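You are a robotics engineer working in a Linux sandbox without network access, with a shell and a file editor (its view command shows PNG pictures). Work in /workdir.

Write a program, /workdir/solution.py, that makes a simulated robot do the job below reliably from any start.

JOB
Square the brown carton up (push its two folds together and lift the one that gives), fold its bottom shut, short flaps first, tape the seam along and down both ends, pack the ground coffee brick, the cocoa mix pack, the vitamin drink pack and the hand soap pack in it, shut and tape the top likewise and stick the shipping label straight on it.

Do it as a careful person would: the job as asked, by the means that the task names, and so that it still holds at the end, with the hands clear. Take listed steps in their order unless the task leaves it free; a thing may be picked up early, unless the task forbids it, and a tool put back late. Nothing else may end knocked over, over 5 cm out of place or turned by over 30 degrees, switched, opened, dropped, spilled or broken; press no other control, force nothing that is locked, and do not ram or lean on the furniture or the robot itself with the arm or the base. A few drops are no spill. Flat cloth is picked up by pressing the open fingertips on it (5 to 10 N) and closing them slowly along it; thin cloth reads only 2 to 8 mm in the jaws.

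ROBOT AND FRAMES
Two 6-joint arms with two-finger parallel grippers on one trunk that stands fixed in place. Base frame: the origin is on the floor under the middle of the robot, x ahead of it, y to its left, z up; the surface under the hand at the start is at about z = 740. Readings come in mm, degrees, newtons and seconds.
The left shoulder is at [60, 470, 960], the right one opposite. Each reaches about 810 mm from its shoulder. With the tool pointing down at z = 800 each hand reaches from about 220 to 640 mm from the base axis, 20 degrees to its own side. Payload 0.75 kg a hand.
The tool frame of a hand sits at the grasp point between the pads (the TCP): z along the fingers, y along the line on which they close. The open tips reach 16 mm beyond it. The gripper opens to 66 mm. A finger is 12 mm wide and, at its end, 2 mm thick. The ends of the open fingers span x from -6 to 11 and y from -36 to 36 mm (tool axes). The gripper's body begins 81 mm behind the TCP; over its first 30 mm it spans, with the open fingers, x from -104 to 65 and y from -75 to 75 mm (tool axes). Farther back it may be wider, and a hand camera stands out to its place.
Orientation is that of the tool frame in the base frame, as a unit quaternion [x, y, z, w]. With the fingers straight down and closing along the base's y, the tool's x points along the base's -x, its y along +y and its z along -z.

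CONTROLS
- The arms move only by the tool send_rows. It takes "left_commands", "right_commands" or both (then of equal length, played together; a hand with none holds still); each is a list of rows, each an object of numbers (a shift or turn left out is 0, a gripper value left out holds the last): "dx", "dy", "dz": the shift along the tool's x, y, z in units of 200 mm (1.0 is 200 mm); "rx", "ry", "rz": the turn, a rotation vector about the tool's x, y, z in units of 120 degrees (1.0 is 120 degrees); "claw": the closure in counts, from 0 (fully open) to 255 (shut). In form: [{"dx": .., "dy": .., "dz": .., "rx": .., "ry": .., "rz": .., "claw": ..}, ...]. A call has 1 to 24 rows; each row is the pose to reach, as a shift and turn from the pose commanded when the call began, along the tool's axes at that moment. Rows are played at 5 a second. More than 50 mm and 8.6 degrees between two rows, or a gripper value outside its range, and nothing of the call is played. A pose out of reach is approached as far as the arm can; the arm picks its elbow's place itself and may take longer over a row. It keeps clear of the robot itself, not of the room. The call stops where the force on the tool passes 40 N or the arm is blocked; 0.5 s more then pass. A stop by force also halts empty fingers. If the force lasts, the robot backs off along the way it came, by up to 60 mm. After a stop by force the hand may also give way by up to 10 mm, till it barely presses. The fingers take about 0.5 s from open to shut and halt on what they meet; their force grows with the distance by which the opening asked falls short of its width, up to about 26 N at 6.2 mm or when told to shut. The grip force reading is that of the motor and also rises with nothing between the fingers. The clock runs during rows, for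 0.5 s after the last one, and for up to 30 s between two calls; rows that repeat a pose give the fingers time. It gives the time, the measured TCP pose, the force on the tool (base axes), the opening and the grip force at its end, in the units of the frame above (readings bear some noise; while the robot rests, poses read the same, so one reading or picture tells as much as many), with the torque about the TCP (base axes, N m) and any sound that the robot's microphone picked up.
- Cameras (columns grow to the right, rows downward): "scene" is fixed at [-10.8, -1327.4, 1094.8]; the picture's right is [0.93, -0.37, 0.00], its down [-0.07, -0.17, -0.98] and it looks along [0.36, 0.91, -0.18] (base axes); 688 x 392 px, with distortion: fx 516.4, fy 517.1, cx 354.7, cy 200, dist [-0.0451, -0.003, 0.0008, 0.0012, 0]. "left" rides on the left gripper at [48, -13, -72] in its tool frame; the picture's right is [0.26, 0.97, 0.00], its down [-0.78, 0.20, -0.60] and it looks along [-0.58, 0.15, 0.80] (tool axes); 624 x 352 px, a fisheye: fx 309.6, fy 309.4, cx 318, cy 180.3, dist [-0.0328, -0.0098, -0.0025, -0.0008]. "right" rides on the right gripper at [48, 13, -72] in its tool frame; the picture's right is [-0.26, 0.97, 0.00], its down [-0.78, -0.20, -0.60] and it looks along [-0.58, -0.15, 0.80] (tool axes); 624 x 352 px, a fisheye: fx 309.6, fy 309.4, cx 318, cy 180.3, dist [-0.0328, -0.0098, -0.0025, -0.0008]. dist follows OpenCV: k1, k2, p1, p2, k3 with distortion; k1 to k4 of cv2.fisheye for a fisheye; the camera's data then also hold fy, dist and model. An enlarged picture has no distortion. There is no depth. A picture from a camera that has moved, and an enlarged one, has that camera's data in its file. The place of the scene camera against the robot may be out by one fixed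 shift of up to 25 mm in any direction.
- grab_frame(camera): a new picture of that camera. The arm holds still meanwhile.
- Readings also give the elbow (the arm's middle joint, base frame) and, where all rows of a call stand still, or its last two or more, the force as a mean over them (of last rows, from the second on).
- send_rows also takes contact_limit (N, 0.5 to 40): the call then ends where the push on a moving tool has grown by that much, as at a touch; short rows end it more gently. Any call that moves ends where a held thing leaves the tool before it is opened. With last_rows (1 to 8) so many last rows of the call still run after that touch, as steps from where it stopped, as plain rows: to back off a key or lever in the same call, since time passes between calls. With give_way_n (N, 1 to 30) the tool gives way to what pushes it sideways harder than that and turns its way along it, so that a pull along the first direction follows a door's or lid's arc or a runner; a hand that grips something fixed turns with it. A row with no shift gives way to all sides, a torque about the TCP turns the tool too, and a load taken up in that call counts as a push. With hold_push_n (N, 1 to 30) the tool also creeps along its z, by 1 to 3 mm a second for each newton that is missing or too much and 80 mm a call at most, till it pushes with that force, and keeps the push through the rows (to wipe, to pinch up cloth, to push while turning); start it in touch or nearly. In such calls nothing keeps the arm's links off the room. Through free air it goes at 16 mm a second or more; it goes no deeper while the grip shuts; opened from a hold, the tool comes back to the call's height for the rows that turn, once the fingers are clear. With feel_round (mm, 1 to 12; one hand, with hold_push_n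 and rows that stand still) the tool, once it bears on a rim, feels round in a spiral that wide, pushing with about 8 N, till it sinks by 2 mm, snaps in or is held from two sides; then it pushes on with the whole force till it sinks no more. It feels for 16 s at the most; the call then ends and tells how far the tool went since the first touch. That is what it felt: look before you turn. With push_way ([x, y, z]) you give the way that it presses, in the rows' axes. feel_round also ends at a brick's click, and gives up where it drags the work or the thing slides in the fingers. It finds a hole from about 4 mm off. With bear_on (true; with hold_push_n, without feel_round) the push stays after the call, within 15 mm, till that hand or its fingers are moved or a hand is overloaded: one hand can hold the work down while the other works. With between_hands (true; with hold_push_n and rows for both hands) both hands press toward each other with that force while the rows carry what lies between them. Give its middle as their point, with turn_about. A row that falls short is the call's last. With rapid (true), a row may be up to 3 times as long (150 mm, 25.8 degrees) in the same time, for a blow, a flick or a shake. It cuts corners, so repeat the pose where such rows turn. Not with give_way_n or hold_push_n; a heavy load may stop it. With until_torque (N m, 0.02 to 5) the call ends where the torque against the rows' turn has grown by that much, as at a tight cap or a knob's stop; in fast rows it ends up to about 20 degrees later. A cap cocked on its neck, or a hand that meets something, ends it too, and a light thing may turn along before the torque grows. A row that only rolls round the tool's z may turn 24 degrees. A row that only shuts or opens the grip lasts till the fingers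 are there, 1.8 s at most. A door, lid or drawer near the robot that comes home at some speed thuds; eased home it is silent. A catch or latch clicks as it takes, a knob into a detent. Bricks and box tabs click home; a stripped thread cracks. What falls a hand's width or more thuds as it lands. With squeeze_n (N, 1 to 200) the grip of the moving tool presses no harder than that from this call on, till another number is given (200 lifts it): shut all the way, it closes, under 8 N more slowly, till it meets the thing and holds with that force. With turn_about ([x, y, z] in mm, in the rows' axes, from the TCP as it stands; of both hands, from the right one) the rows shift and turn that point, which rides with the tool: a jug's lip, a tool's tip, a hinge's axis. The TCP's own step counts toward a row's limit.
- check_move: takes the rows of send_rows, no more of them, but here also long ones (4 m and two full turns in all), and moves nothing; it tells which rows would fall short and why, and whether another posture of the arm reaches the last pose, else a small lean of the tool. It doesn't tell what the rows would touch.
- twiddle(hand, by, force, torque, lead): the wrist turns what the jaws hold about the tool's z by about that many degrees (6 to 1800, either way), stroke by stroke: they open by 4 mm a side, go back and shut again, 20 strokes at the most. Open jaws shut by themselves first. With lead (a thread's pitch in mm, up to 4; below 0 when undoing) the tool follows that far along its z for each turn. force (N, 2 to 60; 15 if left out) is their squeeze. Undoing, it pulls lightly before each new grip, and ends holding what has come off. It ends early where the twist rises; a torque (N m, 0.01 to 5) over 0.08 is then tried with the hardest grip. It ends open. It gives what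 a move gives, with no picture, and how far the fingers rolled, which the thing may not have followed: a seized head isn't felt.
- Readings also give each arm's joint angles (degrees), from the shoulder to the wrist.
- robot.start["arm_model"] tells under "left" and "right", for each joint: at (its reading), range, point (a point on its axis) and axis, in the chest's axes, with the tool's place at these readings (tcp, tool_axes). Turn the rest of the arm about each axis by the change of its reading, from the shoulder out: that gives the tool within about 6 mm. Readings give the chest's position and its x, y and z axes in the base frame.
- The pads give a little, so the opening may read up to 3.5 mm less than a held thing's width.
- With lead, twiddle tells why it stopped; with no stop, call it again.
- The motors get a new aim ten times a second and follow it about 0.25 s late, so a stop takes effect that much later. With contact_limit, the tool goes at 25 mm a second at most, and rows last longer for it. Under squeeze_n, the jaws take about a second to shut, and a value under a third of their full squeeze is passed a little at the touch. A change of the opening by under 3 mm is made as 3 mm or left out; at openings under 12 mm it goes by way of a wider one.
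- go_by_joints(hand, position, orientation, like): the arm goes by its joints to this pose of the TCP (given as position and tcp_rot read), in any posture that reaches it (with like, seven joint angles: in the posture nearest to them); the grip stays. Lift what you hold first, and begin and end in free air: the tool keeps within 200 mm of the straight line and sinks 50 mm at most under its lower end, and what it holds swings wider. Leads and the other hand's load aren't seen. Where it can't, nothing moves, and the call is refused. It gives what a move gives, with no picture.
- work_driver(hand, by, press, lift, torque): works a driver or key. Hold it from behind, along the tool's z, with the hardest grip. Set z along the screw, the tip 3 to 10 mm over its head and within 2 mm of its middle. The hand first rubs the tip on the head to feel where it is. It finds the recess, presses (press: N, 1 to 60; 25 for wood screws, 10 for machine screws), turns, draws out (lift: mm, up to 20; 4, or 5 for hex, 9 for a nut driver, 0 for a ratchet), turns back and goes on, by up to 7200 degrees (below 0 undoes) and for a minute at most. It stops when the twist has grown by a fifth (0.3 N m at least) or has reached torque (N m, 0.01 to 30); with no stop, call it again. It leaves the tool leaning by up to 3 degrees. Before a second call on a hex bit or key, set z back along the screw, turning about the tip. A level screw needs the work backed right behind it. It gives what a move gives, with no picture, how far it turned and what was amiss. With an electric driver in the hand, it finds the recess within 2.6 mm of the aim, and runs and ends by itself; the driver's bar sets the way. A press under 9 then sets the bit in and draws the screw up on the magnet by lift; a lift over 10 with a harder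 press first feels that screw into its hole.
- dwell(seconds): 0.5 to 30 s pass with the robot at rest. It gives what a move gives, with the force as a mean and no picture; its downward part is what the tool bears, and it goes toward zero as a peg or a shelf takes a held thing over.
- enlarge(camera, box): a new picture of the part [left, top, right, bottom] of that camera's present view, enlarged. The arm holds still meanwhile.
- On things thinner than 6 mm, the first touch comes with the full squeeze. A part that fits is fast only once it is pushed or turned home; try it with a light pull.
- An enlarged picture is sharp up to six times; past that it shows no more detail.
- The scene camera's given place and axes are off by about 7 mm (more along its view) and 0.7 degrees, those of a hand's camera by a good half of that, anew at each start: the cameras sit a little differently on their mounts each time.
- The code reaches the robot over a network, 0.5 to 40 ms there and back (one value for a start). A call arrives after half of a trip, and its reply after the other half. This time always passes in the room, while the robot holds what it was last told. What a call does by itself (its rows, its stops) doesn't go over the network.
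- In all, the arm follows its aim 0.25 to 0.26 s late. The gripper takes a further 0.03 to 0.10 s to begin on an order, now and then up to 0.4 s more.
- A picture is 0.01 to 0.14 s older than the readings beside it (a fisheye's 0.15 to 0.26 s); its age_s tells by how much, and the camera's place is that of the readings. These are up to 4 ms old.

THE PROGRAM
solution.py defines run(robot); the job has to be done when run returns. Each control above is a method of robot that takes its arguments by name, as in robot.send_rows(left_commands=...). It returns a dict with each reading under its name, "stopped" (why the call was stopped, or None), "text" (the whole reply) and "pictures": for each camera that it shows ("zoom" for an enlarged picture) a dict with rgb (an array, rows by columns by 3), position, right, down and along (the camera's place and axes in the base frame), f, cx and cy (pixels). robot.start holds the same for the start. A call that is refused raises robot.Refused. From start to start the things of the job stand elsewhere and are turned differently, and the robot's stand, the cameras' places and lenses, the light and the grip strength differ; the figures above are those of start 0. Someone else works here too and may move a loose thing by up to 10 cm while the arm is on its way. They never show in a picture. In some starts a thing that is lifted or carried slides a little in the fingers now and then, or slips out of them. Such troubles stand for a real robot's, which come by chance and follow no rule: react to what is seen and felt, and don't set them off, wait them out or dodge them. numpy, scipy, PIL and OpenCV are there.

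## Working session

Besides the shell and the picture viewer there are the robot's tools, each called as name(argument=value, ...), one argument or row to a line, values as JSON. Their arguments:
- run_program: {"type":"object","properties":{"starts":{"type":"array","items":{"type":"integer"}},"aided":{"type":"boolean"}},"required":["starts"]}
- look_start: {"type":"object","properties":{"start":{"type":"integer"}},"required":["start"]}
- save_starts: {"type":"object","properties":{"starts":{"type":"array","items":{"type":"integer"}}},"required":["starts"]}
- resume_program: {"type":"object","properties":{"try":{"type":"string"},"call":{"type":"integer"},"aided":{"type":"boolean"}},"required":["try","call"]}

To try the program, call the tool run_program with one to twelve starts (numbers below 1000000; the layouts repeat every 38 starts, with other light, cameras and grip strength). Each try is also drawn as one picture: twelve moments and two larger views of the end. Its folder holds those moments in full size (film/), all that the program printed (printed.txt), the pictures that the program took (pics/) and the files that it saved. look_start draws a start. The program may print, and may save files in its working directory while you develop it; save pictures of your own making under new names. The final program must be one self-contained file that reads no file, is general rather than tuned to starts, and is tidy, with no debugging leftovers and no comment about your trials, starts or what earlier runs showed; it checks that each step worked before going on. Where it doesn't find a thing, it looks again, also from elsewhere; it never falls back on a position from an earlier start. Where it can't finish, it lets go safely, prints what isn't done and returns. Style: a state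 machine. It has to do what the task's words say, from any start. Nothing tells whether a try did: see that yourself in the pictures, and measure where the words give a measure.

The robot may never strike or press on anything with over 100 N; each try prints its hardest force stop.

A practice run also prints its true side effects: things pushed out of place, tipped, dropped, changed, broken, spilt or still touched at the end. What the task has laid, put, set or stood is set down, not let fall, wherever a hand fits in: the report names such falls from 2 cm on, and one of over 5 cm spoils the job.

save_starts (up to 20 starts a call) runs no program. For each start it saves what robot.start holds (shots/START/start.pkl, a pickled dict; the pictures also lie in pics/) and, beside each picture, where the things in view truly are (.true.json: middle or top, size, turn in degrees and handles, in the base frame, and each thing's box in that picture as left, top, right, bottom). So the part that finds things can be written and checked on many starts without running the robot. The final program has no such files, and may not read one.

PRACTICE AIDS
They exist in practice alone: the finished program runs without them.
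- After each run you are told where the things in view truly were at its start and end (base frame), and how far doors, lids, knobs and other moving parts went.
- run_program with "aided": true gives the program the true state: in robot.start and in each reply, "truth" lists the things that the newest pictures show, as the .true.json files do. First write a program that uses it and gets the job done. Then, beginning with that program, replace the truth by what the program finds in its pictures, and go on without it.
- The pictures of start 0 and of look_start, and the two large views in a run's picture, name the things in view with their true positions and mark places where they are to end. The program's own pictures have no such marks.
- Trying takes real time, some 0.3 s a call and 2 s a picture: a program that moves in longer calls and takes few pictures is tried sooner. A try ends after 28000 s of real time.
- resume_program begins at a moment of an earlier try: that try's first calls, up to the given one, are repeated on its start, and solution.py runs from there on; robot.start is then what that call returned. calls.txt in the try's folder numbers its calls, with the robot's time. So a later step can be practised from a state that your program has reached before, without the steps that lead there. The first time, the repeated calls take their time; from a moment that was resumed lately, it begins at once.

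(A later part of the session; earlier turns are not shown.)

```bash
cd /workdir && cat src/b_things.py src/g_plan.py
```

```text
# ---------------------------------------------------------------------------------------------
# The things
# ---------------------------------------------------------------------------------------------

# A part is a box. Its kind tells which outline a picture shows of it: "solid" (its silhouette),
# "sheet" (its broad face), "disc" (the circle on its top) or None; its tint names its colour.
Part = namedtuple("Part", "place half kind tint")


def part(M, x, y, z, kind=None, tint=None):
    return Part(*box(M, x, y, z), kind, tint)


def span(size):
    return -size / 2, size / 2


class Thing:
    """Something whose place is measured. Its first three values are x, y and yaw."""

    name = tint = top = None
    period = 360
    weight, centre = 0.0, vec(0, 0, 0)
    grasp = (-1, 8)     # between what the jaws read while they hold it
    pivot = 0           # by how much its weight may turn it in the jaws
    hover = 55          # how high it is lifted off the table

    def __init__(self, *values):
        self.values = vec(*values)
        self.sure = False   # whether it lies where its values say

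    def frame(self, values=None):
        return flat_pose(*(self.values if values is None else values)[:3])

    def parts(self, values):
        raise NotImplementedError

    def boxes(self, values=None):
        return [(p.place, p.half) for p in self.parts(self.values if values is None else values)]

    def landmarks(self):
        return skin([(p.place, p.half) for p in self.parts(self.values) if p.kind], 500)

    def middle(self):
        corners = skin(self.boxes(), 500)
        return (corners.min(0) + corners.max(0)) / 2

    def doubt(self):
        """How far each value may be from where it is expected."""
        return vec(40, 40, 20)

    def reversed(self):
        return self.changed(np.r_[self.values[:2], wrap(self.values[2] + 180)])

    def changed(self, values):
        twin = copy.copy(self)
        twin.values = np.array(values, float)
        return twin


class Pack(Thing):
    period, hand, squeeze = 180, LEFT, 12

    def __init__(self, name, tint, size, quarter):
        super().__init__(0, 0, 0)
        self.name, self.tint, self.size, self.quarter = name, tint, size, quarter
        self.grasp, self.opening = (size[1] - 6, size[1] + 3), min(OPEN, size[1] + 14)
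        self.floor, self.moves = TABLE, 0

    def packed(self):
        return self.floor > TABLE

    @property
    def top(self):
        return self.floor + self.size[2]

    def frame(self, values=None):
        return flat_pose(*(self.values if values is None else values), self.floor)

    def parts(self, values):
        return [part(self.frame(values), span(self.size[0]), span(self.size[1]), (0, self.size[2]), "solid", self.tint)]


class Label(Thing):
    """The shipping label. Its frame is in its middle, with x away from the end by which it is taken."""

    name, tint = "shipping label", "white"
    LENGTH, WIDTH = 114, 76

    def __init__(self, M, droop=(0, 0)):
        super().__init__(*M[:2, 3], yaw_of(M))
        self.top, self.droop = M[2, 3], droop

    def frame(self, values=None):
        return flat_pose(*(self.values if values is None else values), self.top)

    def parts(self, values):
        """Its three thirds; from the jaws, the second and the last hang down."""
        M, third, parts = self.frame(values) @ pose(-self.LENGTH / 2 * X), self.LENGTH / 3, []
        for bend in (*self.droop, 0):
            parts.append(part(M, (0, third), span(self.WIDTH), span(0.5), "sheet", self.tint))
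            M = M @ pose(third * X, rot(Y, bend))
        return parts


class Feeder(Thing):
    """The label feeder. Its frame is under the label's middle, with x from the free end into the feeder."""

    name, tint, top, period = "label feeder", "white", TABLE + 75.5, 180

    def __init__(self):
        super().__init__(0, 0, 0)
        self.has_label = True

    def label_place(self):
        return self.frame() @ pose(75.2 * Z)

    def parts(self, values):
        M = self.frame(values)
        label = part(M, span(Label.LENGTH), span(Label.WIDTH), (75, 75.5), "sheet", self.tint)
        return [part(M, (-33, 85), span(120), (0, 74))] + [label] * self.has_label


class Gun(Thing):
    """The tape gun. Its frame is in the roller's middle, with x from the handle toward the roller."""

    name, tint, top = "tape gun", "red", TABLE + 52
    hand, squeeze, grasp, opening = RIGHT, FULL_SQUEEZE, (16, 27), 48
    weight, centre, pivot, hover = 4.1, vec(-125, 48, 0), -22, 190

    def __init__(self):
        super().__init__(0, 0, 0)
        self.marks = None   # how its handle showed when the jaws had shut on it

    def frame(self, values=None):
        return flat_pose(*(self.values if values is None else values), TABLE + 29)

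    def parts(self, values):
        M = self.frame(values)
        roll = M @ pose((-104, 60, 0))
        return [part(roll, span(76), span(76), (22, 24), "disc", self.tint),
                part(M, (-293, -165), (22.5, 44.5), span(16), "solid", self.tint),
                part(roll, span(100), span(100), (-29, 22)),
                part(M, (-50, 11), (-11, 30), span(56))]


class Carton(Thing):
    """The carton. Its values: x, y, yaw, the angle between its walls, and the inward angles of the four upper flaps.

    Lying, its frame is under the front wall's middle, with x toward the fold that gives and y toward the top
    flaps. Standing, it is under the carton's middle, with x along the seam, away from the robot.
    """

    name, tint, top, period, grasp = "carton", "card", TABLE + 10, 180, (0.8, 8)
    LENGTH, WIDTH, HEIGHT, FLAP, BOARD, FLOOR = 220, 150, 101, 76, 3.6, 7.6
    WALL, FAR, NEAR, LEFT_FLAP, RIGHT_FLAP = 3, 4, 5, 6, 7
    LONG_FLAP = {LEFT: LEFT_FLAP, RIGHT: RIGHT_FLAP}

    def __init__(self):
        super().__init__(0, 0, 0, 2, 0, 0, 0, 0)
        self.stance = "flat"    # then "tube" (lying), "upturned" (standing on its top flaps) and "upright"

    def lies(self):
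        return self.stance in ("flat", "tube")

    def shut(self):
        return min(self.values[self.LEFT_FLAP:]) >= 90

    def rim(self):
        """The height of the upper long flaps' hinges over the table."""
        return self.HEIGHT + (2.5 if self.stance == "upright" else self.FLAP)

    def mouth(self, values=None):
        """The frame in the middle between the upper long flaps' hinges, or, lying, between the bottom flaps'."""
        values = self.values if values is None else values
        if not self.lies():
            return self.frame(values) @ pose(self.rim() * Z)
        s, c = sincos(values[self.WALL])
        middle = (c * self.WIDTH / 2, -self.HEIGHT / 2, self.BOARD + s * self.WIDTH / 2)
        return self.frame(values) @ pose(middle, rot(X, 90))

    def doubt(self):
        if self.lies():
            return vec(40, 40, 20, 0 if self.stance == "flat" else 20, 0, 0, 0, 0)
        return np.r_[40, 40, 20, 6, [0] * 4 if self.shut() else [20] * 4]

    def hinges(self, values=None):
        """For each upper flap, its hinge's frame (x along it, y inward, z up) and its wall's length."""
        values = self.values if values is None else values
        s, c = sincos(values[self.WALL])
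        along, across, mouth = X * self.LENGTH / 2, vec(c, s, 0) * self.WIDTH / 2, self.mouth(values)
        sides = {self.FAR: (along - 4 * Z, across), self.NEAR: (-along - 4 * Z, -across),
                 self.LEFT_FLAP: (across, -along), self.RIGHT_FLAP: (-across, along)}
        return {flap: (mouth @ pose(middle, aim(Z, half)) @ pose(-self.BOARD / 2 * Y), 2 * norm(half))
                for flap, (middle, half) in sides.items()}

    def flap(self, flap, angle=None):
        """An upper flap's frame, at its present or at another angle: x along its hinge, z toward its edge."""
        return self.hinges()[flap][0] @ pose(R=rot(X, -(self.values[flap] if angle is None else angle)))

    def label_place(self):
        """The label's frame where it is to stick: in the middle of the left top flap."""
        return self.mouth() @ pose((0, 39, 2.3))

    def moved(self, spot, stance=None, wall=None, flaps=None):
        """The carton as it would be at another spot (x, y, yaw) or in another shape."""
        twin = self.changed(np.r_[spot, self.values[self.WALL] if wall is None else wall,
                                  self.values[self.FAR:] if flaps is None else flaps])
        twin.stance = stance or self.stance
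        return twin

    def centred(self, middle, yaw):
        """The flat carton with the middle of its outline at this place."""
        return self.moved((*(middle[:2] - rot(Z, yaw)[:2, 0] * self.WIDTH / 2), yaw))

    def reversed(self):
        """The flat carton that has the same outline, but lies the other way round."""
        return self.centred(self.middle(), wrap(self.values[2] + 180))

    def parts(self, values):
        parts, board = [], span(self.BOARD)
        for flap, (hinge, length) in self.hinges(values).items():
            height = self.HEIGHT - (0 if length > self.WIDTH + 1 else 8)
            upper = hinge @ pose(R=rot(X, -values[flap]))
            lower = hinge @ pose(-height * Z, rot(X, 90 if self.stance == "upright" else 0))
            parts += [part(hinge, span(length), board, (-height, 0), "sheet", self.tint),
                      part(upper, span(length - 6), board, (0, self.FLAP), "sheet", self.tint),
                      part(lower, span(length - 6), board, (-self.FLAP, 0), "sheet", self.tint)]
        return parts


class Held(Thing):
    """A thing in a hand. Its values are the shift and turn, in the tool's frame, by which it has slid."""

    def __init__(self, thing, arm, taken):
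        super().__init__(*np.zeros(6))
        self.thing, self.arm, self.taken, self.name, self.tint = thing, arm, taken, thing.name, thing.tint

    def in_tool(self, values=None):
        values = self.values if values is None else values
        return pose(values[:3], turn_matrix(values[3:])) @ self.taken

    def frame(self, values=None):
        return self.arm.tool() @ self.in_tool(values)

    def hand_for(self, M):
        """The tool pose that brings the thing's frame to M."""
        return M @ inv(self.in_tool())

    def parts(self, values):
        M = self.frame(values) @ inv(self.thing.frame())
        return [p._replace(place=M @ p.place) for p in self.thing.parts(self.thing.values)]

    def swept_boxes(self):
        """Its boxes as it is held, and as it may come to hang."""
        return self.boxes() + self.boxes(np.r_[self.values[:4], self.thing.pivot, self.values[5]])

    def doubt(self):
        return vec(8, 2, 8, 3, 10, 3)

    def release(self):
        """The thing stays where it is now."""
        self.thing.values[:3] = *self.frame()[:2, 3], yaw_of(self.frame())
        self.arm.held = None


# ---------------------------------------------------------------------------------------------
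# Where on the table each piece of work is done
# ---------------------------------------------------------------------------------------------

def squaring_ways(carton):
    return [(LEFT, fixed_fold_stop(carton, wall)) for wall in (2, 90)] + \
           [(RIGHT, rising_fold_push(carton, wall)) for wall in (2, 60, 100, 135)]


def closing_ways(carton):
    ways = [(side, long_flap_pinch(carton, side, angle)) for side in SIDES for angle in (0, -75)]
    ways += [(RIGHT, backed(short_flap_pinch(carton, flap, 0), 45)) for flap in (Carton.FAR, Carton.NEAR)]
    ways += [(side, long_flap_push(carton, side, 90)) for side in SIDES]
    ways += [(LEFT, short_flaps_hold(carton)[0]), (LEFT, seam_span(carton, 3)), (LEFT, side_hold(carton, 3))]
    return ways + [(RIGHT, gun_at(carton, *place) @ GUN_GRIP) for place in ((165, 5, 85), TAPE_WAY[-1])]


def footprint(carton, margin=0):
    """A box round a lying carton's outline or a standing carton's walls."""
    x = (-110, 260) if carton.lies() else span(228)
    y = span(254 if carton.lies() else 158)
    return box(carton.frame(), (x[0] - margin, x[1] + margin), (y[0] - margin, y[1] + margin), (0, 60))


class Planner(Workplace):
    """Chooses the spots for the work, and where the packs wait meanwhile."""

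    def __init__(self, robot):
        super().__init__(robot)
        self.squaring_spot = self.closing_spot = self.packing_spot = None

    def fixtures(self):
        return FURNITURE[1:] + self.leaflet + self.feeder.boxes() + self.gun.boxes()

    def awkwardness(self, ways, shapes, room=30):
        """By how many mm the hands have to stretch, and they or the carton's shapes come too near to what stands fast."""
        fixtures, hand = self.fixtures(), skin(hand_boxes(np.eye(4), SHUT), 45)
        stretch = sum(np.interp(reach(side, M), (545, 572, 700), (0, 27, 900)) for side, M in ways)
        cramp = sum(np.interp(clearance(at(M, hand), fixtures, 20), (-30, 8, 20), (500, 24, 0)) for _, M in ways)
        return stretch + cramp + 3 * sum(max(0, room - clearance(skin([shape], 30), fixtures, room)) for shape in shapes)

    def overhang(self, carton, margin):
        return max(0, self.near_edge + margin - skin([footprint(carton)], 500)[:, 0].min())

    def choose_spots(self):
        def best(preferred, xs, ys, yaws, cost):
            return min((vec(*spot) for spot in itertools.product(xs, ys, yaws)),
                       key=lambda spot: cost(spot) + 0.15 * norm((spot - preferred) * (1, 1, 3)))

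        def for_squaring(spot):
            carton = self.carton.moved(spot, "flat")
            leaning = box(carton.frame(), (-190, -110), span(254), (45, 110))
            return self.awkwardness(squaring_ways(carton), [footprint(carton), leaning]) + self.overhang(carton, -50)

        def for_closing(spot):
            tall, low = (self.carton.moved(spot, stance, 90, [0] * 4) for stance in ("upturned", "upright"))
            roller = box(low.frame(), (110, 160), span(60), (30, 100))
            clamps = [(side, half_turn_way(tall, side)[i]) for side in SIDES for i in (2, -3)]
            return self.awkwardness(closing_ways(tall) + closing_ways(low) + clamps, [footprint(low), roller]) / 2 + \
                3 * self.overhang(low, -28) + 2 * max(0, PLATFORM[0] + 75 - at(low.frame(), -114 * X)[0])

        def for_packing(spot):
            carton = self.carton.moved(spot, "upright", 90, [0] * 4)
            ways = [(LEFT, M) for pack in self.packs for M in packing_way(carton, pack, pack_grip(pack, 0, 18, 0))[::3]]
            ways += [(side, long_flap_pinch(carton, side, -75)) for side in SIDES]
            return self.awkwardness(ways, [footprint(carton)]) / 2 + 3 * self.overhang(carton, -25) + \
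                max(0, spot[1] + 380 - self.left_edge)

        self.packing_spot = best((335, 0, -20), range(305, 410, 15), range(-30, 90, 15), (-40, -25, -10), for_packing)
        self.squaring_spot = best((370, -125, -90), range(305, 410, 15), range(-170, -90, 15), (-100, -90, -80), for_squaring)
        self.closing_spot = best((375, -65, -18), range(330, 410, 15), range(-140, -40, 15), (-32, -25, -18, -11), for_closing)

    def landing(self):
        """The tube as it is to stand after its quarter turn: near the closing spot, with room for its slanting walls."""
        def cost(carton):
            ways = [(side, long_flap_pinch(carton, side)) for side in SIDES]
            return self.awkwardness(ways, carton.boxes()[2::3], 40) + 3 * self.overhang(carton, -30) + \
                0.2 * norm(carton.values[:3] - self.closing_spot)

        steps = itertools.product((-30, -15, 0, 15), (-30, -15, 0), (0, 10, 20))
        return min((self.carton.moved(self.closing_spot + step, "upturned", 75, [0] * 4) for step in steps), key=cost)

    def turning_spot(self):
        """Where the carton is rolled over: near where it stands, with room round it."""
        def cost(carton):
            clamps = [(side, half_turn_way(carton, side)[i]) for side in SIDES for i in (2, -3)]
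            return self.awkwardness(clamps, [footprint(carton)], 35) + 3 * self.overhang(carton, -15) + \
                0.2 * norm(carton.values[:3] - self.carton.values[:3])

        steps = itertools.product((-45, -30, -15, 0, 15), (-30, -15, 0, 15, 30), [0])
        return min((self.carton.moved(self.carton.values[:3] + step) for step in steps), key=cost).values[:3]

    def slide_plan(self):
        """The flat carton's stages: where it lies, shifted to where there is room, turned there, at the squaring spot."""
        carton, goal, fixtures = self.carton, self.carton.moved(self.squaring_spot), self.fixtures()[1:]
        here, yaw, outline = carton.middle(), carton.values[2], skin([box(np.eye(4), (-110, 260), span(254), (5, 5))], 25)
        outline = outline[(np.abs(outline[:, :2] - (75, 0)) > (180, 120)).any(1)]

        def room(*stages):
            points = np.concatenate([at(M, outline) for M in dense([stage.frame() for stage in stages], 40, 8)])
            return clearance(points, fixtures, 24)

        turn = wrap(goal.values[2] - yaw)
        if abs(turn) < 4 or abs(turn) < 10 and room(carton.centred(goal.middle(), yaw)) > min(room(goal), 24) - 8:
            turn, goal = 0, carton.centred(goal.middle(), yaw)

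        def plan(middle):
            return [carton, carton.centred(middle, yaw), carton.centred(middle, yaw + turn), goal]

        def cost(middle):
            stages = plan(middle)
            turning = [carton.centred(middle, yaw + share * turn) for share in np.linspace(0, 1, 2 + int(abs(turn) / 25))]
            presses = [(side, top_press(side, at(stage.frame(), point), 32)) for stage in turning[::len(turning) - 1]
                       for side, point in turning_points(stages[1], stages[2]).items()]
            lacks = (min(room(carton), 24) - room(*stages[:2]), 24 - room(*turning), min(room(goal), 24) - room(*stages[2:]))
            return 4 * np.maximum(lacks, 0).sum() + (self.awkwardness(presses, []) / 2 + 12 * (norm(middle - here) > 1) if turn else 0) + \
                0.05 * norm(middle - goal.middle()) + max(0, self.near_edge + 80 - middle[0])

        return plan(min([here, goal.middle()] + [vec(x, y, TABLE) for x in range(290, 450, 20) for y in range(-330, -140, 20)], key=cost))

    def work_zones(self):
        """Boxes in which no pack may lie."""
        stages = [stage.frame() for stage in self.slide_plan()]
        zones = [footprint(self.carton.moved((*M[:2, 3], yaw_of(M))), 22) for M in dense(stages, 50, 15)[1:]]
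        M = flat_pose(*self.squaring_spot)
        zones += [box(M, (-185, -110), span(290), (0, 60)), box(M, (-300, -110), span(110), (0, 60))]
        zones += [box(flat_pose(*self.closing_spot), span(110), (0, 255), (0, 60))]
        return zones + [footprint(self.carton.moved(spot, "upright"), 75) for spot in (self.closing_spot, self.packing_spot)]

    def gaps(self, pack, spots, *groups):
        """For each group of boxes, how far from them the pack would lie at each spot; last, how far within the table."""
        outline = skin(pack.boxes(vec(0, 0, 0)), 35)
        outline = outline[outline[:, 2] == outline[:, 2].max()]
        turned = {yaw: outline @ rot(Z, yaw).T for yaw in set(spots[:, 2])}
        points = np.array([turned[yaw] + (x, y, 0) for x, y, yaw in spots])
        edges = np.minimum(points[..., 0].min(1) - self.near_edge, self.left_edge - points[..., 1].max(1))
        return [np.min([distances(points, *b).min(1) for b in boxes], 0) for boxes in groups] + [edges]

    def neighbours(self, pack):
        return [b for thing in self.packs + [self.carton] if thing is not pack for b in thing.boxes()]

    def spot_costs(self, pack, spots):
        """How bad the spots are for a pack that the left hand is to take later."""
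        neighbours, fixtures, edges = self.gaps(pack, spots, self.neighbours(pack), self.fixtures())
        stretch = np.linalg.norm(spots[:, :2] - SHOULDER[LEFT][:2], axis=1)
        lacks = np.array([22 - edges, 26 - neighbours, 60 - fixtures, stretch - 520, 260 - stretch])
        return np.where((edges > 2) & (neighbours > 10), (4, 3, 2, 1, 1) @ np.maximum(lacks, 0), math.inf)

    def parking_places(self, pack):
        """Places (x, y, yaw) outside of the work zones, the best first."""
        spots = np.array(list(itertools.product(np.arange(self.near_edge + 35, 690, 15.0),
                                                np.arange(60, self.left_edge - 30, 15.0), range(0, 180, 30))))
        room = self.gaps(pack, spots, self.work_zones())[0]
        costs = self.spot_costs(pack, spots) - 0.3 * np.minimum(room, 110) + 20 * np.maximum(-room, 0)
        return [spots[i] for i in np.argsort(costs)[:25] if costs[i] < math.inf]

    def pose_cost(self, side, M, opening, *ignored):
        """How awkward it is for a hand to come down to this pose; infinite where it cannot."""
        found = self.rig[side].posture_for([backed(M, 50), M]) if reach(side, M) < 585 else None
        if not found:
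            return math.inf
        hand, obstacles = skin(hand_boxes(np.eye(4), opening), 12), self.obstacles(*ignored)[1:]
        room = min(clearance(at(backed(M, back), hand), obstacles, 25) + back / 10 for back in (0, 25, 50))
        return found[0] + 4 * (25 - room) if room > 2 else math.inf

    def grip_cost(self, pack, spot, grip):
        return self.pose_cost(LEFT, pack.frame(spot) @ grip, pack.opening, pack)

    def next_to_park(self, waiting):
        """The pack, grip and place for the handiest move out of the work zones; None if there is none."""
        takes = [(self.grip_cost(pack, pack.values, grip) + abs(lean) + abs(offset), pack, grip)
                 for pack in waiting for flip in (0, 180) for lean in (0, 18, -18, 30, -35) for offset in (0, 14, -14)
                 for grip in [pack_grip(pack, flip, lean, offset)]]
        places = {}
        for cost, pack, grip in sorted(takes, key=lambda take: take[0])[:12]:
            if cost < math.inf:
                if pack not in places:
                    places[pack] = self.parking_places(pack)
                puts = [(self.grip_cost(pack, spot, grip) + 4 * rank, spot)
                        for rank, place in enumerate(places[pack]) for spot in (place, place + (0, 0, 180))]
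                cost, spot = min(puts, key=lambda put: put[0], default=(math.inf, None))
                if cost < math.inf:
                    return pack, grip, spot
        return None

    def packing_grip(self, pack):
        """The handiest grip on a pack of those with which the hand fits into the carton; None if there is none."""
        cost, grip = min(((self.grip_cost(pack, pack.values, grip) + 10 * rank, grip)
                          for rank, (lean, offset) in enumerate(((15, -4), (22, 4), (6, -16), (-3, -26)))
                          for grip in (pack_grip(pack, flip, lean, offset) for flip in (0, 180))), key=lambda take: take[0])
        return grip if cost < math.inf else None

    def gun_grip(self, place):
        """The grip on the gun at a place. Where the wrist would come near its limit, the jaws are set askew."""
        def cost(twist):
            M = place @ askew(twist)
            found = self.rig[RIGHT].posture_for([backed(M, 50), M, reachable(RIGHT, shift(M, Gun.hover * Z))])
            return found[0] + 7 * abs(twist) if found else math.inf

        def askew(twist):
            return about(GUN_GRIP, GUN_GRIP[:3, 3], Z, twist)

        return askew(min((0, 8, -8, 16, -16), key=cost))

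    def nudge_plan(self, pack):
        """The hand and way that slide a pack, by its top, to where the left hand can take it better."""
        steps = np.array([length * rot(Z, angle)[:, 0] for angle in range(0, 360, 20) for length in (45, 80, 115, 150)])
        costs = self.spot_costs(pack, pack.values + steps) + 0.2 * np.linalg.norm(steps, axis=1)
        for share in (0.25, 0.5, 0.75):
            costs[self.gaps(pack, pack.values + share * steps, self.neighbours(pack) + self.fixtures())[0] < 6] = math.inf
        for i in np.argsort(costs)[:12]:
            point, options = at(pack.frame(), pack.size[2] * Z) - 8 * unit(steps[i]), []
            for side, lean, azimuth in itertools.product(SIDES, (15, 35), (0, -50, 50, -100, 100)):
                M = top_press(side, point, lean, azimuth)
                way = [M, shift(M, steps[i])]
                options.append((sum(self.pose_cost(side, M, SHUT, pack) for M in way), side, way))
            cost, side, way = min(options, key=lambda option: option[0])
            if cost + costs[i] < math.inf:
                return side, way
        raise Trouble(f"no hand can get at the {pack.name}")

    def peeling_grip(self):
        """The grip on the label with which the left hand can both peel it off and stick it on."""
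        def cost(twist):
            ways = peeling_way(self.feeder, label_grip(twist)), sticking_way(self.carton, label_grip(twist))
            return sum((self.rig[LEFT].posture_for(way) or [1e4])[0] for way in ways) + 3 * abs(twist)

        return label_grip(min((0, -12, -24, -36, 12), key=cost))

    def labelling_spot(self):
        """The nearest spot for the shut carton at which it is out of the left hand's way to the label."""
        here, grip = self.carton.values[:3], self.peeling_grip()
        hand = np.concatenate([at(M, skin(hand_boxes(np.eye(4), 40), 25)) for M in peeling_way(self.feeder, grip)[:3]])

        def cost(step):
            carton = self.carton.moved(here + step)
            walls = box(carton.frame(), span(228), span(158), (0, 106))
            ways = [(LEFT, M) for M in sticking_way(carton, grip)[::4]]
            return self.awkwardness(ways, [walls], 20) + 3 * self.overhang(carton, -25) + \
                6 * (22 - clearance(hand, [walls], 22)) + 0.1 * norm(step) + 25 * step.any()

        return here + min((vec(x, y, 0) for x in range(-45, 46, 15) for y in range(-195, 46, 15)), key=cost)
```

```bash
cd /workdir && cat src/c_rig.py src/e_ways.py
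```

```text
# ---------------------------------------------------------------------------------------------
# The arms
# ---------------------------------------------------------------------------------------------

STIFFNESS = vec(2.8, 4.5, 4.3, 0.9, 1.45, 0.25)     # N m for a degree
FRICTION = vec(0.17, 0.38, 0.29, 0.12, 0.22, 0.17)  # degrees by which a joint trails its command
LOADED_FRICTION = vec(0, 1.68, 0.69, 0, 0, 0)       # and how much more for each metre of the wrist's lever
SAG = np.array([[0, 1.21, 0, 0, 0, 0],              # degrees for each metre of the lever of elbow, wrist and TCP
                [0, 1.43, 1.23, 0, 0, 0],
                [0, 1.08, 0, 2.6, 1.35, 0]])
ROW_LENGTH, ROW_TURN, ROW_JOINT_TURN, ROWS_PER_CALL = 49.0, 8.5, 10.0, 24
SWEEP = vec(8, 8, 6, 3, 4, 2)                       # about how many mm the hand moves for a degree
ROOM = 24.0                                         # kept between a travelling hand and all else
TRUNK = [box(np.eye(4), (-400, -70), span(1600), (TABLE, 1500))] + \
        [box(pose(shoulder), span(150), span(150), (-150, 70)) for shoulder in SHOULDER.values()]


class Stopped(Trouble):
    """The robot ended a move early."""


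def tool_pose(side, q, errors):
    """The true tool pose; errors: six joint offsets, the shoulder's shift, the camera's shift and turn."""
    return shift(forward(side, q + errors[:6]), errors[6:9])


def camera_pose(side, q, errors):
    return tool_pose(side, q, errors) @ nominal_mount(side) @ pose(errors[9:12], turn_matrix(errors[12:15]))


class Arm:
    """What is known of one arm: its readings, its errors and what it was last told."""

    def __init__(self, side, reply):
        self.side = side
        self.errors = np.zeros(15)
        self.trim = np.zeros(6)     # added to the joint goals so that the arm comes to rest on them
        self.drift = np.zeros(6)    # the way each joint last turned, -1 to 1
        self.forces = []            # (force, point of the tool) that the arm is to exert
        self.held = None            # what it carries
        self.opening = OPEN
        self.card = (0.22, 0.32)    # the carton's colour in this hand's camera
        self.read(reply)
        self.rest_here()

    def read(self, reply):
        side = self.side
        self.reported = pose(reply[side + "_position"], Rotation.from_quat(reply[side + "_tcp_rot"]).as_matrix())
        q = np.delete(np.array(reply[side + "_joint angles"], float), 2)
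        J = np.radians(jacobian(side, q)[:3])
        miss = self.reported[:3, 3] - forward(side, q)[:3, 3]
        self.q = q + np.clip(J.T @ np.linalg.solve(J @ J.T + np.eye(3), miss), -0.1, 0.1)
        self.force = np.array(reply.get(side + "_mean force", reply[side + "_wrist_force"]), float)
        self.width = reply[side + "_grip_width"]

    def rest_here(self):
        """Takes the present pose for the commanded one, as the robot does after a stop."""
        self.commanded = self.reported
        self.goal_q = self.q.copy()
        self.aimed_q = self.goal_q + self.trim

    def tool(self, q=None):
        return tool_pose(self.side, self.q if q is None else q, self.errors)

    def goal(self):
        return self.tool(self.goal_q)

    def lag(self):
        return self.tool()[:3, 3] - self.goal()[:3, 3]

    def astray(self):
        return np.abs(self.q - self.goal_q).max() > 45 or np.greater(gap_between(self.tool(), self.goal()), (90, 25)).any()

    def exert(self, force=None, point=(0, 0, 0)):
        self.forces = [] if force is None else [(force, point)]

    def grasps(self, thing):
        return thing.grasp[0] < self.width < thing.grasp[1]

    def postures(self, M):
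        return [q - self.errors[:6] for q in inverse(self.side, shift(M, -self.errors[6:9]))]

    def follow(self, poses, q):
        """The joint angles for a row of poses, each as near as can be to those before."""
        track = []
        for M in poses:
            options = [q + wrap(option - q) for option in self.postures(M)]
            if not options:
                raise Trouble(f"the {self.side} arm cannot reach {M[:3, 3].round()}")
            q = min(options, key=lambda option: np.abs(option - q).sum())
            if joint_margin(q) < 2:
                raise Trouble(f"the {self.side} arm meets a joint's limit at {M[:3, 3].round()}")
            track.append(q)
        return track

    def command(self, q):
        """The pose to command so that the soft joints come to q and exert the wanted forces."""
        aimed = q + self.trim
        self.drift = np.clip(self.drift + (aimed - self.aimed_q) / 0.12, -1, 1)
        self.goal_q, self.aimed_q = q, aimed
        M, joints, axes = links(self.side, q + self.errors[:6])

        def torques(force, place):
            return (np.cross(place - joints, force) * axes).sum(1) / 1000

        levers = np.array([torques(Z, place) for place in (joints[2], joints[3], M[:3, 3])])
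        loads = [(held.thing.weight * Z, at(held.in_tool(), held.thing.centre)) for held in [self.held] if held]
        bends = (SAG * levers).sum(0) + sum(torques(force, at(M, point)) / STIFFNESS for force, point in self.forces + loads)
        return forward(self.side, aimed + bends + self.drift * (FRICTION + LOADED_FRICTION * np.abs(levers[1])))

    def posture_for(self, way):
        """The best joint angles to begin a way with, and how awkward the way is; None if it cannot be gone."""
        poses, options = dense(way), []
        for q in self.postures(way[0]):
            try:
                track = np.array([q] + self.follow(poses, q))
            except Trouble:
                continue
            strains = (15 - min(joint_margin(q) for q in track), np.abs(np.diff(track, axis=0)).max() - 20,
                       max(reach(self.side, M) for M in poses) - 550, 16 - np.abs(track[:, 4]).min())
            options.append((np.abs(q - self.goal_q).sum() / 4 + np.maximum(strains, 0) @ (10, 3, 2, 6), q))
        return min(options, key=lambda option: option[0], default=None)

    def body(self, opening=None):
        """The boxes of the hand and of what it carries, in the tool's frame."""
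        carried = [(inv(self.tool()) @ place, half) for place, half in self.held.swept_boxes()] if self.held else []
        return hand_boxes(np.eye(4), self.opening if opening is None else opening) + carried

    def forearm(self, q):
        return links(self.side, q + self.errors[:6])[1][2:4] + self.errors[6:9]

    def own_boxes(self):
        return hand_boxes(self.tool(), self.opening) + [rod(*self.forearm(self.q), 38)]

    def boxes(self):
        return self.own_boxes() + (self.held.boxes() if self.held else [])

    def route(self, goal, obstacles, opening=None):
        """Postures that lead to the goal with room to spare; only near its ends may a route pass closer."""
        start, points = self.goal_q, skin(self.body(opening) + self.body(), 25)

        def room(q):
            forearm = np.linspace(*self.forearm(q), 8)
            return min(clearance(at(self.tool(q), points), obstacles + TRUNK, 40), clearance(forearm, obstacles, 80) - 40)

        def raised(q, height):
            options = self.postures(shift(self.tool(q), height * Z))
            return min(options, key=lambda option: np.abs(option - q).sum(), default=q - height / 8 * np.eye(6)[1])

        def shortfall(corners, bearable):
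            track = np.concatenate([np.linspace(a, b, 2 + int(np.abs(b - a) @ SWEEP / 30))
                                    for a, b in zip(corners, corners[1:])])
            worst = 0
            for q in track[rng.permutation(len(track))]:
                wanted = min([ROOM] + [gap - 3 + np.abs(q - end) @ SWEEP / 8 for end, gap in ends])
                worst = max(worst, wanted - room(q) if joint_margin(q) > 2 else 1e3)
                if worst >= bearable:
                    break
            return worst

        rng, ends = np.random.default_rng(1), [(q, room(q)) for q in (start, goal)]
        routes = [[]] + [[raised(start, a), raised(goal, b)] for a in (0, 60, 140, 240) for b in (0, 60, 140, 240)]
        for _ in range(60):
            via = start + (goal - start) * rng.random(6) + rng.normal((0, -20, -5, 0, 0, 0), (18, 15, 20, 25, 25, 25))
            routes.append([raised(start, rng.uniform(0, 150)), via, raised(goal, rng.uniform(0, 150))])
        routes.sort(key=lambda vias: (np.abs(np.diff([start] + vias + [goal], axis=0)) @ SWEEP).sum())
        best, least = None, ROOM / 2
        for vias in routes:
            missing = shortfall([start] + vias + [goal], least)
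            if missing < least:
                best, least = vias + [goal], missing
            if least == 0:
                break
        if best is None:
            raise Trouble(f"the {self.side} arm has no free way to {self.tool(goal)[:3, 3].round()}")
        return best


def other(side):
    return RIGHT if side == LEFT else LEFT


def listed(poses):
    return poses if isinstance(poses, list) else [poses]


class Rig:
    """Moves the two arms in true base coordinates."""

    def __init__(self, robot):
        self.robot = robot
        self.arms = {side: Arm(side, robot.start) for side in SIDES}
        self.heard = []

    def __getitem__(self, side):
        return self.arms[side]

    def call(self, name, **arguments):
        try:
            reply = getattr(self.robot, name)(**arguments)
        except self.robot.Refused as refusal:
            raise Trouble(f"{name} was refused: {refusal}") from refusal
        if "left_position" in reply:
            for arm in self.arms.values():
                arm.read(reply)
        self.heard += [line for line in reply["text"].split("\n") if line.startswith("heard")]
        return reply

    def wake(self, side):
        """A short move by joints, after which the commanded pose is known."""
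        arm = self[side]
        M = shift(arm.reported, 10 * Z)
        arm.trim[:] = 0
        arm.rest_here()
        self.call("go_by_joints", hand=side, position=M[:3, 3].tolist(), like=np.insert(arm.q, 2, 0).tolist(),
                  orientation=Rotation.from_matrix(M[:3, :3]).as_quat().tolist())
        arm.rest_here()
        arm.commanded = M

    def play(self, tracks, openings=None, **options):
        """Plays joint goals, one a row. An opening is one value or a list with one for each row."""
        count = max(len(track) for track in tracks.values())
        steps = {side: [] for side in tracks}
        last = {side: self[side].commanded for side in tracks}
        row, short = 0, False
        while row < count or short:
            short = False
            for side, track in tracks.items():
                M = self[side].command(track[min(row, len(track) - 1)])
                length, turn = gap_between(last[side], M)
                excess = max(length / ROW_LENGTH, turn / ROW_TURN)
                if excess > 1:
                    M, short = between(last[side], M, [1 / excess])[0], True
                wanted = listed((openings or {}).get(side, [None]))
                steps[side].append((M, wanted[min(row, len(wanted) - 1)]))
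                last[side] = M
            row += 1
        for first in range(0, row, ROWS_PER_CALL):
            self.send({side: steps[side][first:first + ROWS_PER_CALL] for side in tracks}, options)
        for side in tracks:
            if self[side].astray():
                self.wake(side)
                raise Stopped(f"the {side} arm is not where it was sent")

    def send(self, steps, options):
        commands = {}
        for side, poses in steps.items():
            arm, rows = self[side], []
            for M, opening in poses:
                D = inv(arm.commanded) @ M
                row = dict(zip(("dx", "dy", "dz", "rx", "ry", "rz"),
                               np.r_[D[:3, 3] / 200, turn_vector(D[:3, :3]) / 120].tolist()))
                if opening is not None:
                    arm.opening = float(np.clip(opening, SHUT, OPEN))
                    row["claw"] = 255 * (1 - arm.opening / OPEN)
                rows.append(row)
            commands[side + "_commands"] = rows
        reply = self.call("send_rows", **commands, **options)
        for side, poses in steps.items():
            self[side].commanded = poses[-1][0]
            if reply["stopped"]:
                self[side].rest_here()
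        if reply["stopped"]:
            raise Stopped(reply["stopped"])

    def move(self, ways, step=30, turn=6.5, openings=None, **options):
        """Straight lines through the poses of each side, by step mm and turn degrees a row at most."""
        ways = {side: listed(way) for side, way in ways.items()}
        tracks = {side: [self[side].goal_q] for side in ways}
        for leg in range(max(len(way) for way in ways.values())):
            ends = {side: (self[side].tool(tracks[side][-1]), way[min(leg, len(way) - 1)]) for side, way in ways.items()}
            gaps = np.array([gap_between(*pair) for pair in ends.values()])
            count = max(1, math.ceil((gaps / (step, turn)).max() - 1e-3))
            for _ in range(3):
                shares = np.arange(1, count + 1) / count
                legs = {side: self[side].follow(between(*ends[side], shares), tracks[side][-1]) for side in ways}
                fastest = max(np.abs(np.diff([tracks[side][-1]] + legs[side], axis=0)).max() for side in ways)
                if fastest < 1.5 * ROW_JOINT_TURN:
                    break
                count *= 2
            for side in ways:
                tracks[side] += legs[side]
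        self.play({side: track[1:] for side, track in tracks.items()}, openings, **options)

    def swing(self, routes, step=36, openings=None):
        """Straight lines in joint space through the postures of each side."""
        fine, rows = {}, {}
        for side, route in routes.items():
            corners = [self[side].goal_q] + list(route)
            fine[side] = np.concatenate([np.linspace(a, b, 25) for a, b in zip(corners, corners[1:])])
            tools = [self[side].tool(q) for q in fine[side]]
            costs = np.array([gap_between(A, B) for A, B in zip(tools, tools[1:])]) / (step, step / 5)
            joints = np.abs(np.diff(fine[side], axis=0)).max(1) / ROW_JOINT_TURN
            rows[side] = np.r_[0, np.cumsum(np.maximum(costs.max(1), joints) + 1e-9)]
        count = max(1, math.ceil(max(r[-1] for r in rows.values())))
        shares = np.arange(1, count + 1) / count
        self.play({side: list(np.column_stack([np.interp(shares * rows[side][-1], rows[side], joint)
                                               for joint in fine[side].T])) for side in routes}, openings)

    def travel(self, side, q, obstacles, opening=None, step=36):
        route = self[side].route(q, obstacles + self[other(side)].boxes(), opening)
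        self.swing({side: route}, step, None if opening is None else {side: opening})

    def stay(self, sides, rows=1, openings=None, **options):
        self.play({side: [self[side].goal_q] * rows for side in sides}, openings, **options)

    def grip(self, side, opening, rows=2, **options):
        self.stay([side], rows, {side: opening}, **options)

    def settle(self, *sides, within=1.8, along=None):
        """Trims the commands till the tools rest on their goals, or do so along one axis. For free hands."""
        weights = vec(1, 1, 1, 150, 150, 150)
        for _ in range(3 if along is None else 7):
            off = []
            for side in sides:
                arm = self[side]
                now, goal = arm.tool(), arm.goal()
                length, turn = gap_between(now, goal)
                miss = np.r_[-arm.lag(), np.radians(turn_vector(goal[:3, :3] @ now[:3, :3].T))]
                if along is not None:
                    length, turn, miss = abs(miss[:3] @ along), 0, np.r_[along * (miss[:3] @ along), 0, 0, 0]
                if length > within or turn > within / 1.5:
                    J = jacobian(side, arm.goal_q) * weights[:, None]
                    change = np.degrees(np.linalg.solve(J.T @ J + 30**2 * np.eye(6), J.T @ (miss * weights)))
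                    arm.trim = np.clip(arm.trim + 0.8 * change, -4, 4)
                    off.append(side)
            if not off:
                return
            self.stay(off)

    def picture(self, side):
        return self.call("grab_frame", camera=side)["pictures"][side]


# ---------------------------------------------------------------------------------------------
# The poses of the hands for each piece of work
# ---------------------------------------------------------------------------------------------

END = vec(0, 0, 16)         # the end of the shut fingers, in the tool's frame
EDGE = vec(8.5, 0, 16)      # its edge on the camera's side


def toward_shoulder(side, point):
    return unit((SHOULDER[side] - point) * (1, 1, 0))


def reachable(side, M):
    """M, or, if the arm would be stretched there, a pose that is nearer to the shoulder."""
    return shift(M, max(0, reach(side, M) - 585) * 1.1 * toward_shoulder(side, M[:3, 3]))


def pack_grip(pack, flip, lean, offset):
    """A hand's pose on a pack, in the pack's frame. With a lean above zero the housing hangs low."""
    return pose(R=rot(Z, flip)) @ pose((offset, 0, pack.size[2] - 3), leant(-X, lean, X))


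def top_press(side, point, lean, azimuth=0):
    """The shut fingers press on a level face, leant toward their shoulder with the camera's side down."""
    home = rot(Z, azimuth) @ toward_shoulder(side, point)
    return placed(point, leant(home, lean, home), EDGE)


def drag_ways(side, points):
    return [[top_press(side, point, lean, azimuth) for point in points]
            for lean, azimuth in ((16, 0), (32, 0), (25, 40), (25, -40))]


def turning_points(first, last):
    """Where the hands press to turn the flat carton, in its frame: the left near its rim, the right beside it."""
    across = rot(Z, -first.values[2] - wrap(last.values[2] - first.values[2]) / 2) @ Y
    left = vec(Carton.WIDTH / 2, 0, 8) + across / (np.abs(across[:2]) / (150, 98)).max()
    return {LEFT: left, RIGHT: left - 190 * across}


def fixed_fold_stop(carton, wall, gap=0):
    """The left fingers at the fold that stays on the table; they lean, and at last draw, out of the rising wall's way."""
    lean, height, away = (np.interp(wall, (45, 62, 83, 90, 100), values) for values in
                          ((20, 27, 36, 37, 40), (3, 3, 3, 6, 25), (0, 0, 0, 14, 40)))
    return carton.frame() @ placed(vec(-Carton.LENGTH / 2 - gap - away, 0, height), leant(-X, lean, X), EDGE)


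def rising_fold_push(carton, wall, gap=0):
    """The right fingers in the fold that gives; toward the end they lean over it."""
    s, c = sincos(wall)
    point = vec(Carton.LENGTH / 2 + Carton.WIDTH * c + gap, 0,
                Carton.BOARD + Carton.WIDTH * s - np.interp(wall, (2, 25), (2.3, 3)))
    return carton.frame() @ placed(point, leant(X, np.interp(wall, (35, 62, 75, 90), (19, 3, -12, -22)), -X), EDGE)


def flap_pinch(carton, flap, angle, jaws, point, R):
    """A hand's pose on a flap at an angle, with the jaws set for a flap at another; point and R are in the flap's frame."""
    return pose(at(carton.flap(flap, angle), point), carton.flap(flap, jaws)[:3, :3] @ R)


def quarter_turn_way(carton, standing, lean, rise):
    """The right hand comes to the lying tube's upper bottom flap, lifts it by rise and stands it up.

    The tube's long side stays level, so that its weight does not twist it in the jaws.
    """
    straight, bent = (flap_pinch(carton, Carton.LEFT_FLAP, angle, -20, 54 * Z, leant(-X, lean, -X)) for angle in (0, -20))
    end = standing.flap(Carton.RIGHT_FLAP, 1) @ inv(carton.flap(Carton.LEFT_FLAP, -20)) @ bent
    grip, corners = inv(standing.frame()) @ end, at(inv(end), skin(standing.boxes(), 500))
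    lying = bent @ inv(grip)
    spin, tip = wrap(standing.values[2] - yaw_of(lying)), math.degrees(math.atan2(lying[2, 1], lying[2, 2]))
    way = [shift(backed(straight, 48), 8 * Z), backed(straight, 30), straight, bent]
    for t in np.linspace(0, 1, 11):
        M = pose(bent[:3, 3] + t * (end - bent)[:3, 3], rot(Z, yaw_of(lying) + t * spin) @ rot(X, (1 - t) * tip) @ grip[:3, :3])
        way.append(shift(M, (TABLE + rise - at(M, corners)[:, 2].min()) * Z))
    return way + [end]


def long_flap_pinch(carton, side, angle=None):
    """The hand pinches its long flap. It leans outward, to leave room for the other hand."""
    flap = Carton.LONG_FLAP[side]
    angle = carton.values[flap] if angle is None else angle
    return flap_pinch(carton, flap, angle, min(angle, -14), 58 * Z, leant(X, 20, X) if side == LEFT else leant(X, 5, -X))


def short_flap_pinch(carton, flap, angle):
    left = X if flap == Carton.FAR else -X
    return flap_pinch(carton, flap, angle, max(angle, 8), 18 * left + 67 * Z, leant(-left, 16, -left))


def short_flap_press(carton, flap, angle, lean, opening):
    """The outer finger's pad lies on a short flap."""
    left = X if flap == Carton.FAR else -X
    fingertip = END + opening / 2 * Y * (-1 if flap == Carton.FAR else 1)
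    place = at(carton.flap(flap, angle), 16 * left + 52 * Z)
    return placed(place, carton.flap(flap, lean)[:3, :3] @ leant(-left, 16, -left), fingertip)


def short_flaps_hold(carton):
    """The open left hand comes down on both short flaps: a fingertip on the far one, a finger's back on the near."""
    R = rot(X, -15) @ leant(-X, 30, -Y)
    fingertip = END + 34 * Y * np.sign(R[0, 1])
    return [carton.mouth() @ placed(vec(a, 36, z), R, fingertip) for a, z in ((58, 85), (58, 45), (54, 15), (47, -2))]


def long_flap_push(carton, side, angle):
    """The shut fingers push a long flap from outside."""
    R, along = (rot(Y, -15) @ leant(Y, 40, -Y), 45) if side == LEFT else (leant(-Y, 45, Y), 35)
    return placed(at(carton.flap(Carton.LONG_FLAP[side], angle), (along, -5, 58)), carton.mouth()[:3, :3] @ R, END)


def seam_span(carton, height):
    """The open left hand has a fingertip on each long flap."""
    return carton.mouth() @ placed(vec(-62, 0, height), rot(Z, -20) @ leant(-X, 38, -X), END)


def side_hold(carton, height):
    """The left hand presses on its long flap, out of the tape gun's way."""
    return carton.mouth() @ placed(vec(20, 52, height), leant(Y, 40, -Y), END)


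GUN_GRIP = pose((-182, 34, -10), leant(-X, 30, X))
HANDLE_DEPTH = 68    # how far the top of the held gun's handle lies below the hand's camera
ROLLER = 13     # how high the roller's middle is over the carton's mouth while it rolls on the flaps
TAPE_WAY = ((135, 32, 80), (145, 5, 85), (145, -48, 85), (120, 35, 82), (0, 13, 77), (-130, 13, 66), (-125, -50, 36))


def gun_at(carton, along, height, tilt):
    """The gun's pose with its roller on the seam's line and its handle raised by tilt from the near side."""
    return carton.mouth() @ pose((along, 0, height), rot(Y, tilt) @ rot(X, 90))


def half_turn_way(carton, side):
    """An open hand's fingertips come to a long wall, roll the carton over close above the table, and leave.

    Only the pads hold by friction, so the fingers stay nearly level.
    """
    outward, above, below = SIGN[side] * Y, 67, 112

    def clamp(roll, lift, gap=0):
        s, c = sincos(roll)
        height = 114 * s + max(below * c, -above * c) + lift
        tip = outward * (Carton.WIDTH / 2 + Carton.BOARD + gap + 1.5 * abs(c))
        axis = pose(height * Z, rot(Y, roll + (0 if side == LEFT else 20)))
        return carton.frame() @ axis @ placed(tip, leant(outward, 90 - 10 * c, Z), TIP)

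    return [clamp(0, 30, 30), clamp(0, 0, 6), clamp(0, 0)] + [clamp(roll, 30) for roll in range(0, 181, 20)] + \
        [clamp(180, 2), clamp(180, 5, 15), clamp(180, 50, 45)]


def packing_way(carton, pack, grip):
    """The left hand's poses that bring a pack in over the left flap, and to its quarter of the floor.

    The hand leans toward the carton's middle, where there is room for it, and the pack with it.
    """
    end, row = pack.quarter
    turn = rot(Z, 0 if grip[0, 0] * end > 0 else 180)

    def hand(aside, height, roll):
        edge = vec(0, -row * pack.size[1] / 2, 0)
        place = vec(end * 50, aside, Carton.FLOOR + height) + edge
        return carton.frame() @ pose(place, rot(X, row * roll)) @ pose(-edge, turn) @ grip

    return [hand(20 + row * 15, 185, 6), hand(row * 18, 95, 12), hand(row * 36, 30, 18), hand(row * 38, 7, 18)]


def label_grip(twist):
    """The left hand's pose on the label's end, in the label's frame. It comes from aside by twist."""
    return placed(vec(-40, 0, 0), rot(Z, twist) @ aim(X, -Y), TIP)


def label_way(place, stages):
    """The label's frames while the fingertips on its end go through stages (along, height, pitch) over a place."""
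    return [place @ pose((along, 0, height), rot(Y, pitch)) @ pose(40 * X) for along, height, pitch in stages]


def peeling_way(feeder, grip):
    """The jaws come nearly level over the label's free end, and draw it off upward."""
    stages = (-85, 14, 15), (-67, 6, 15), (-40, 0, 15), (-43, 14, 20), (-55, 50, 24), (-65, 115, 24)
    return [M @ grip for M in label_way(feeder.label_place(), stages)]


def sticking_way(carton, grip):
    """The label's hanging end touches first, and the rest of it is laid down toward the hand."""
    stages = (-12, 90, 24), (-14, 58, 24), (-24, 38, 24), (-33, 20, 24), (-39, 5, 24)
    return [M @ grip for M in label_way(carton.label_place(), stages)]


def label_press(place, along, across):
    return top_press(RIGHT, at(place, (along, across, 0)), 14, 25)
```

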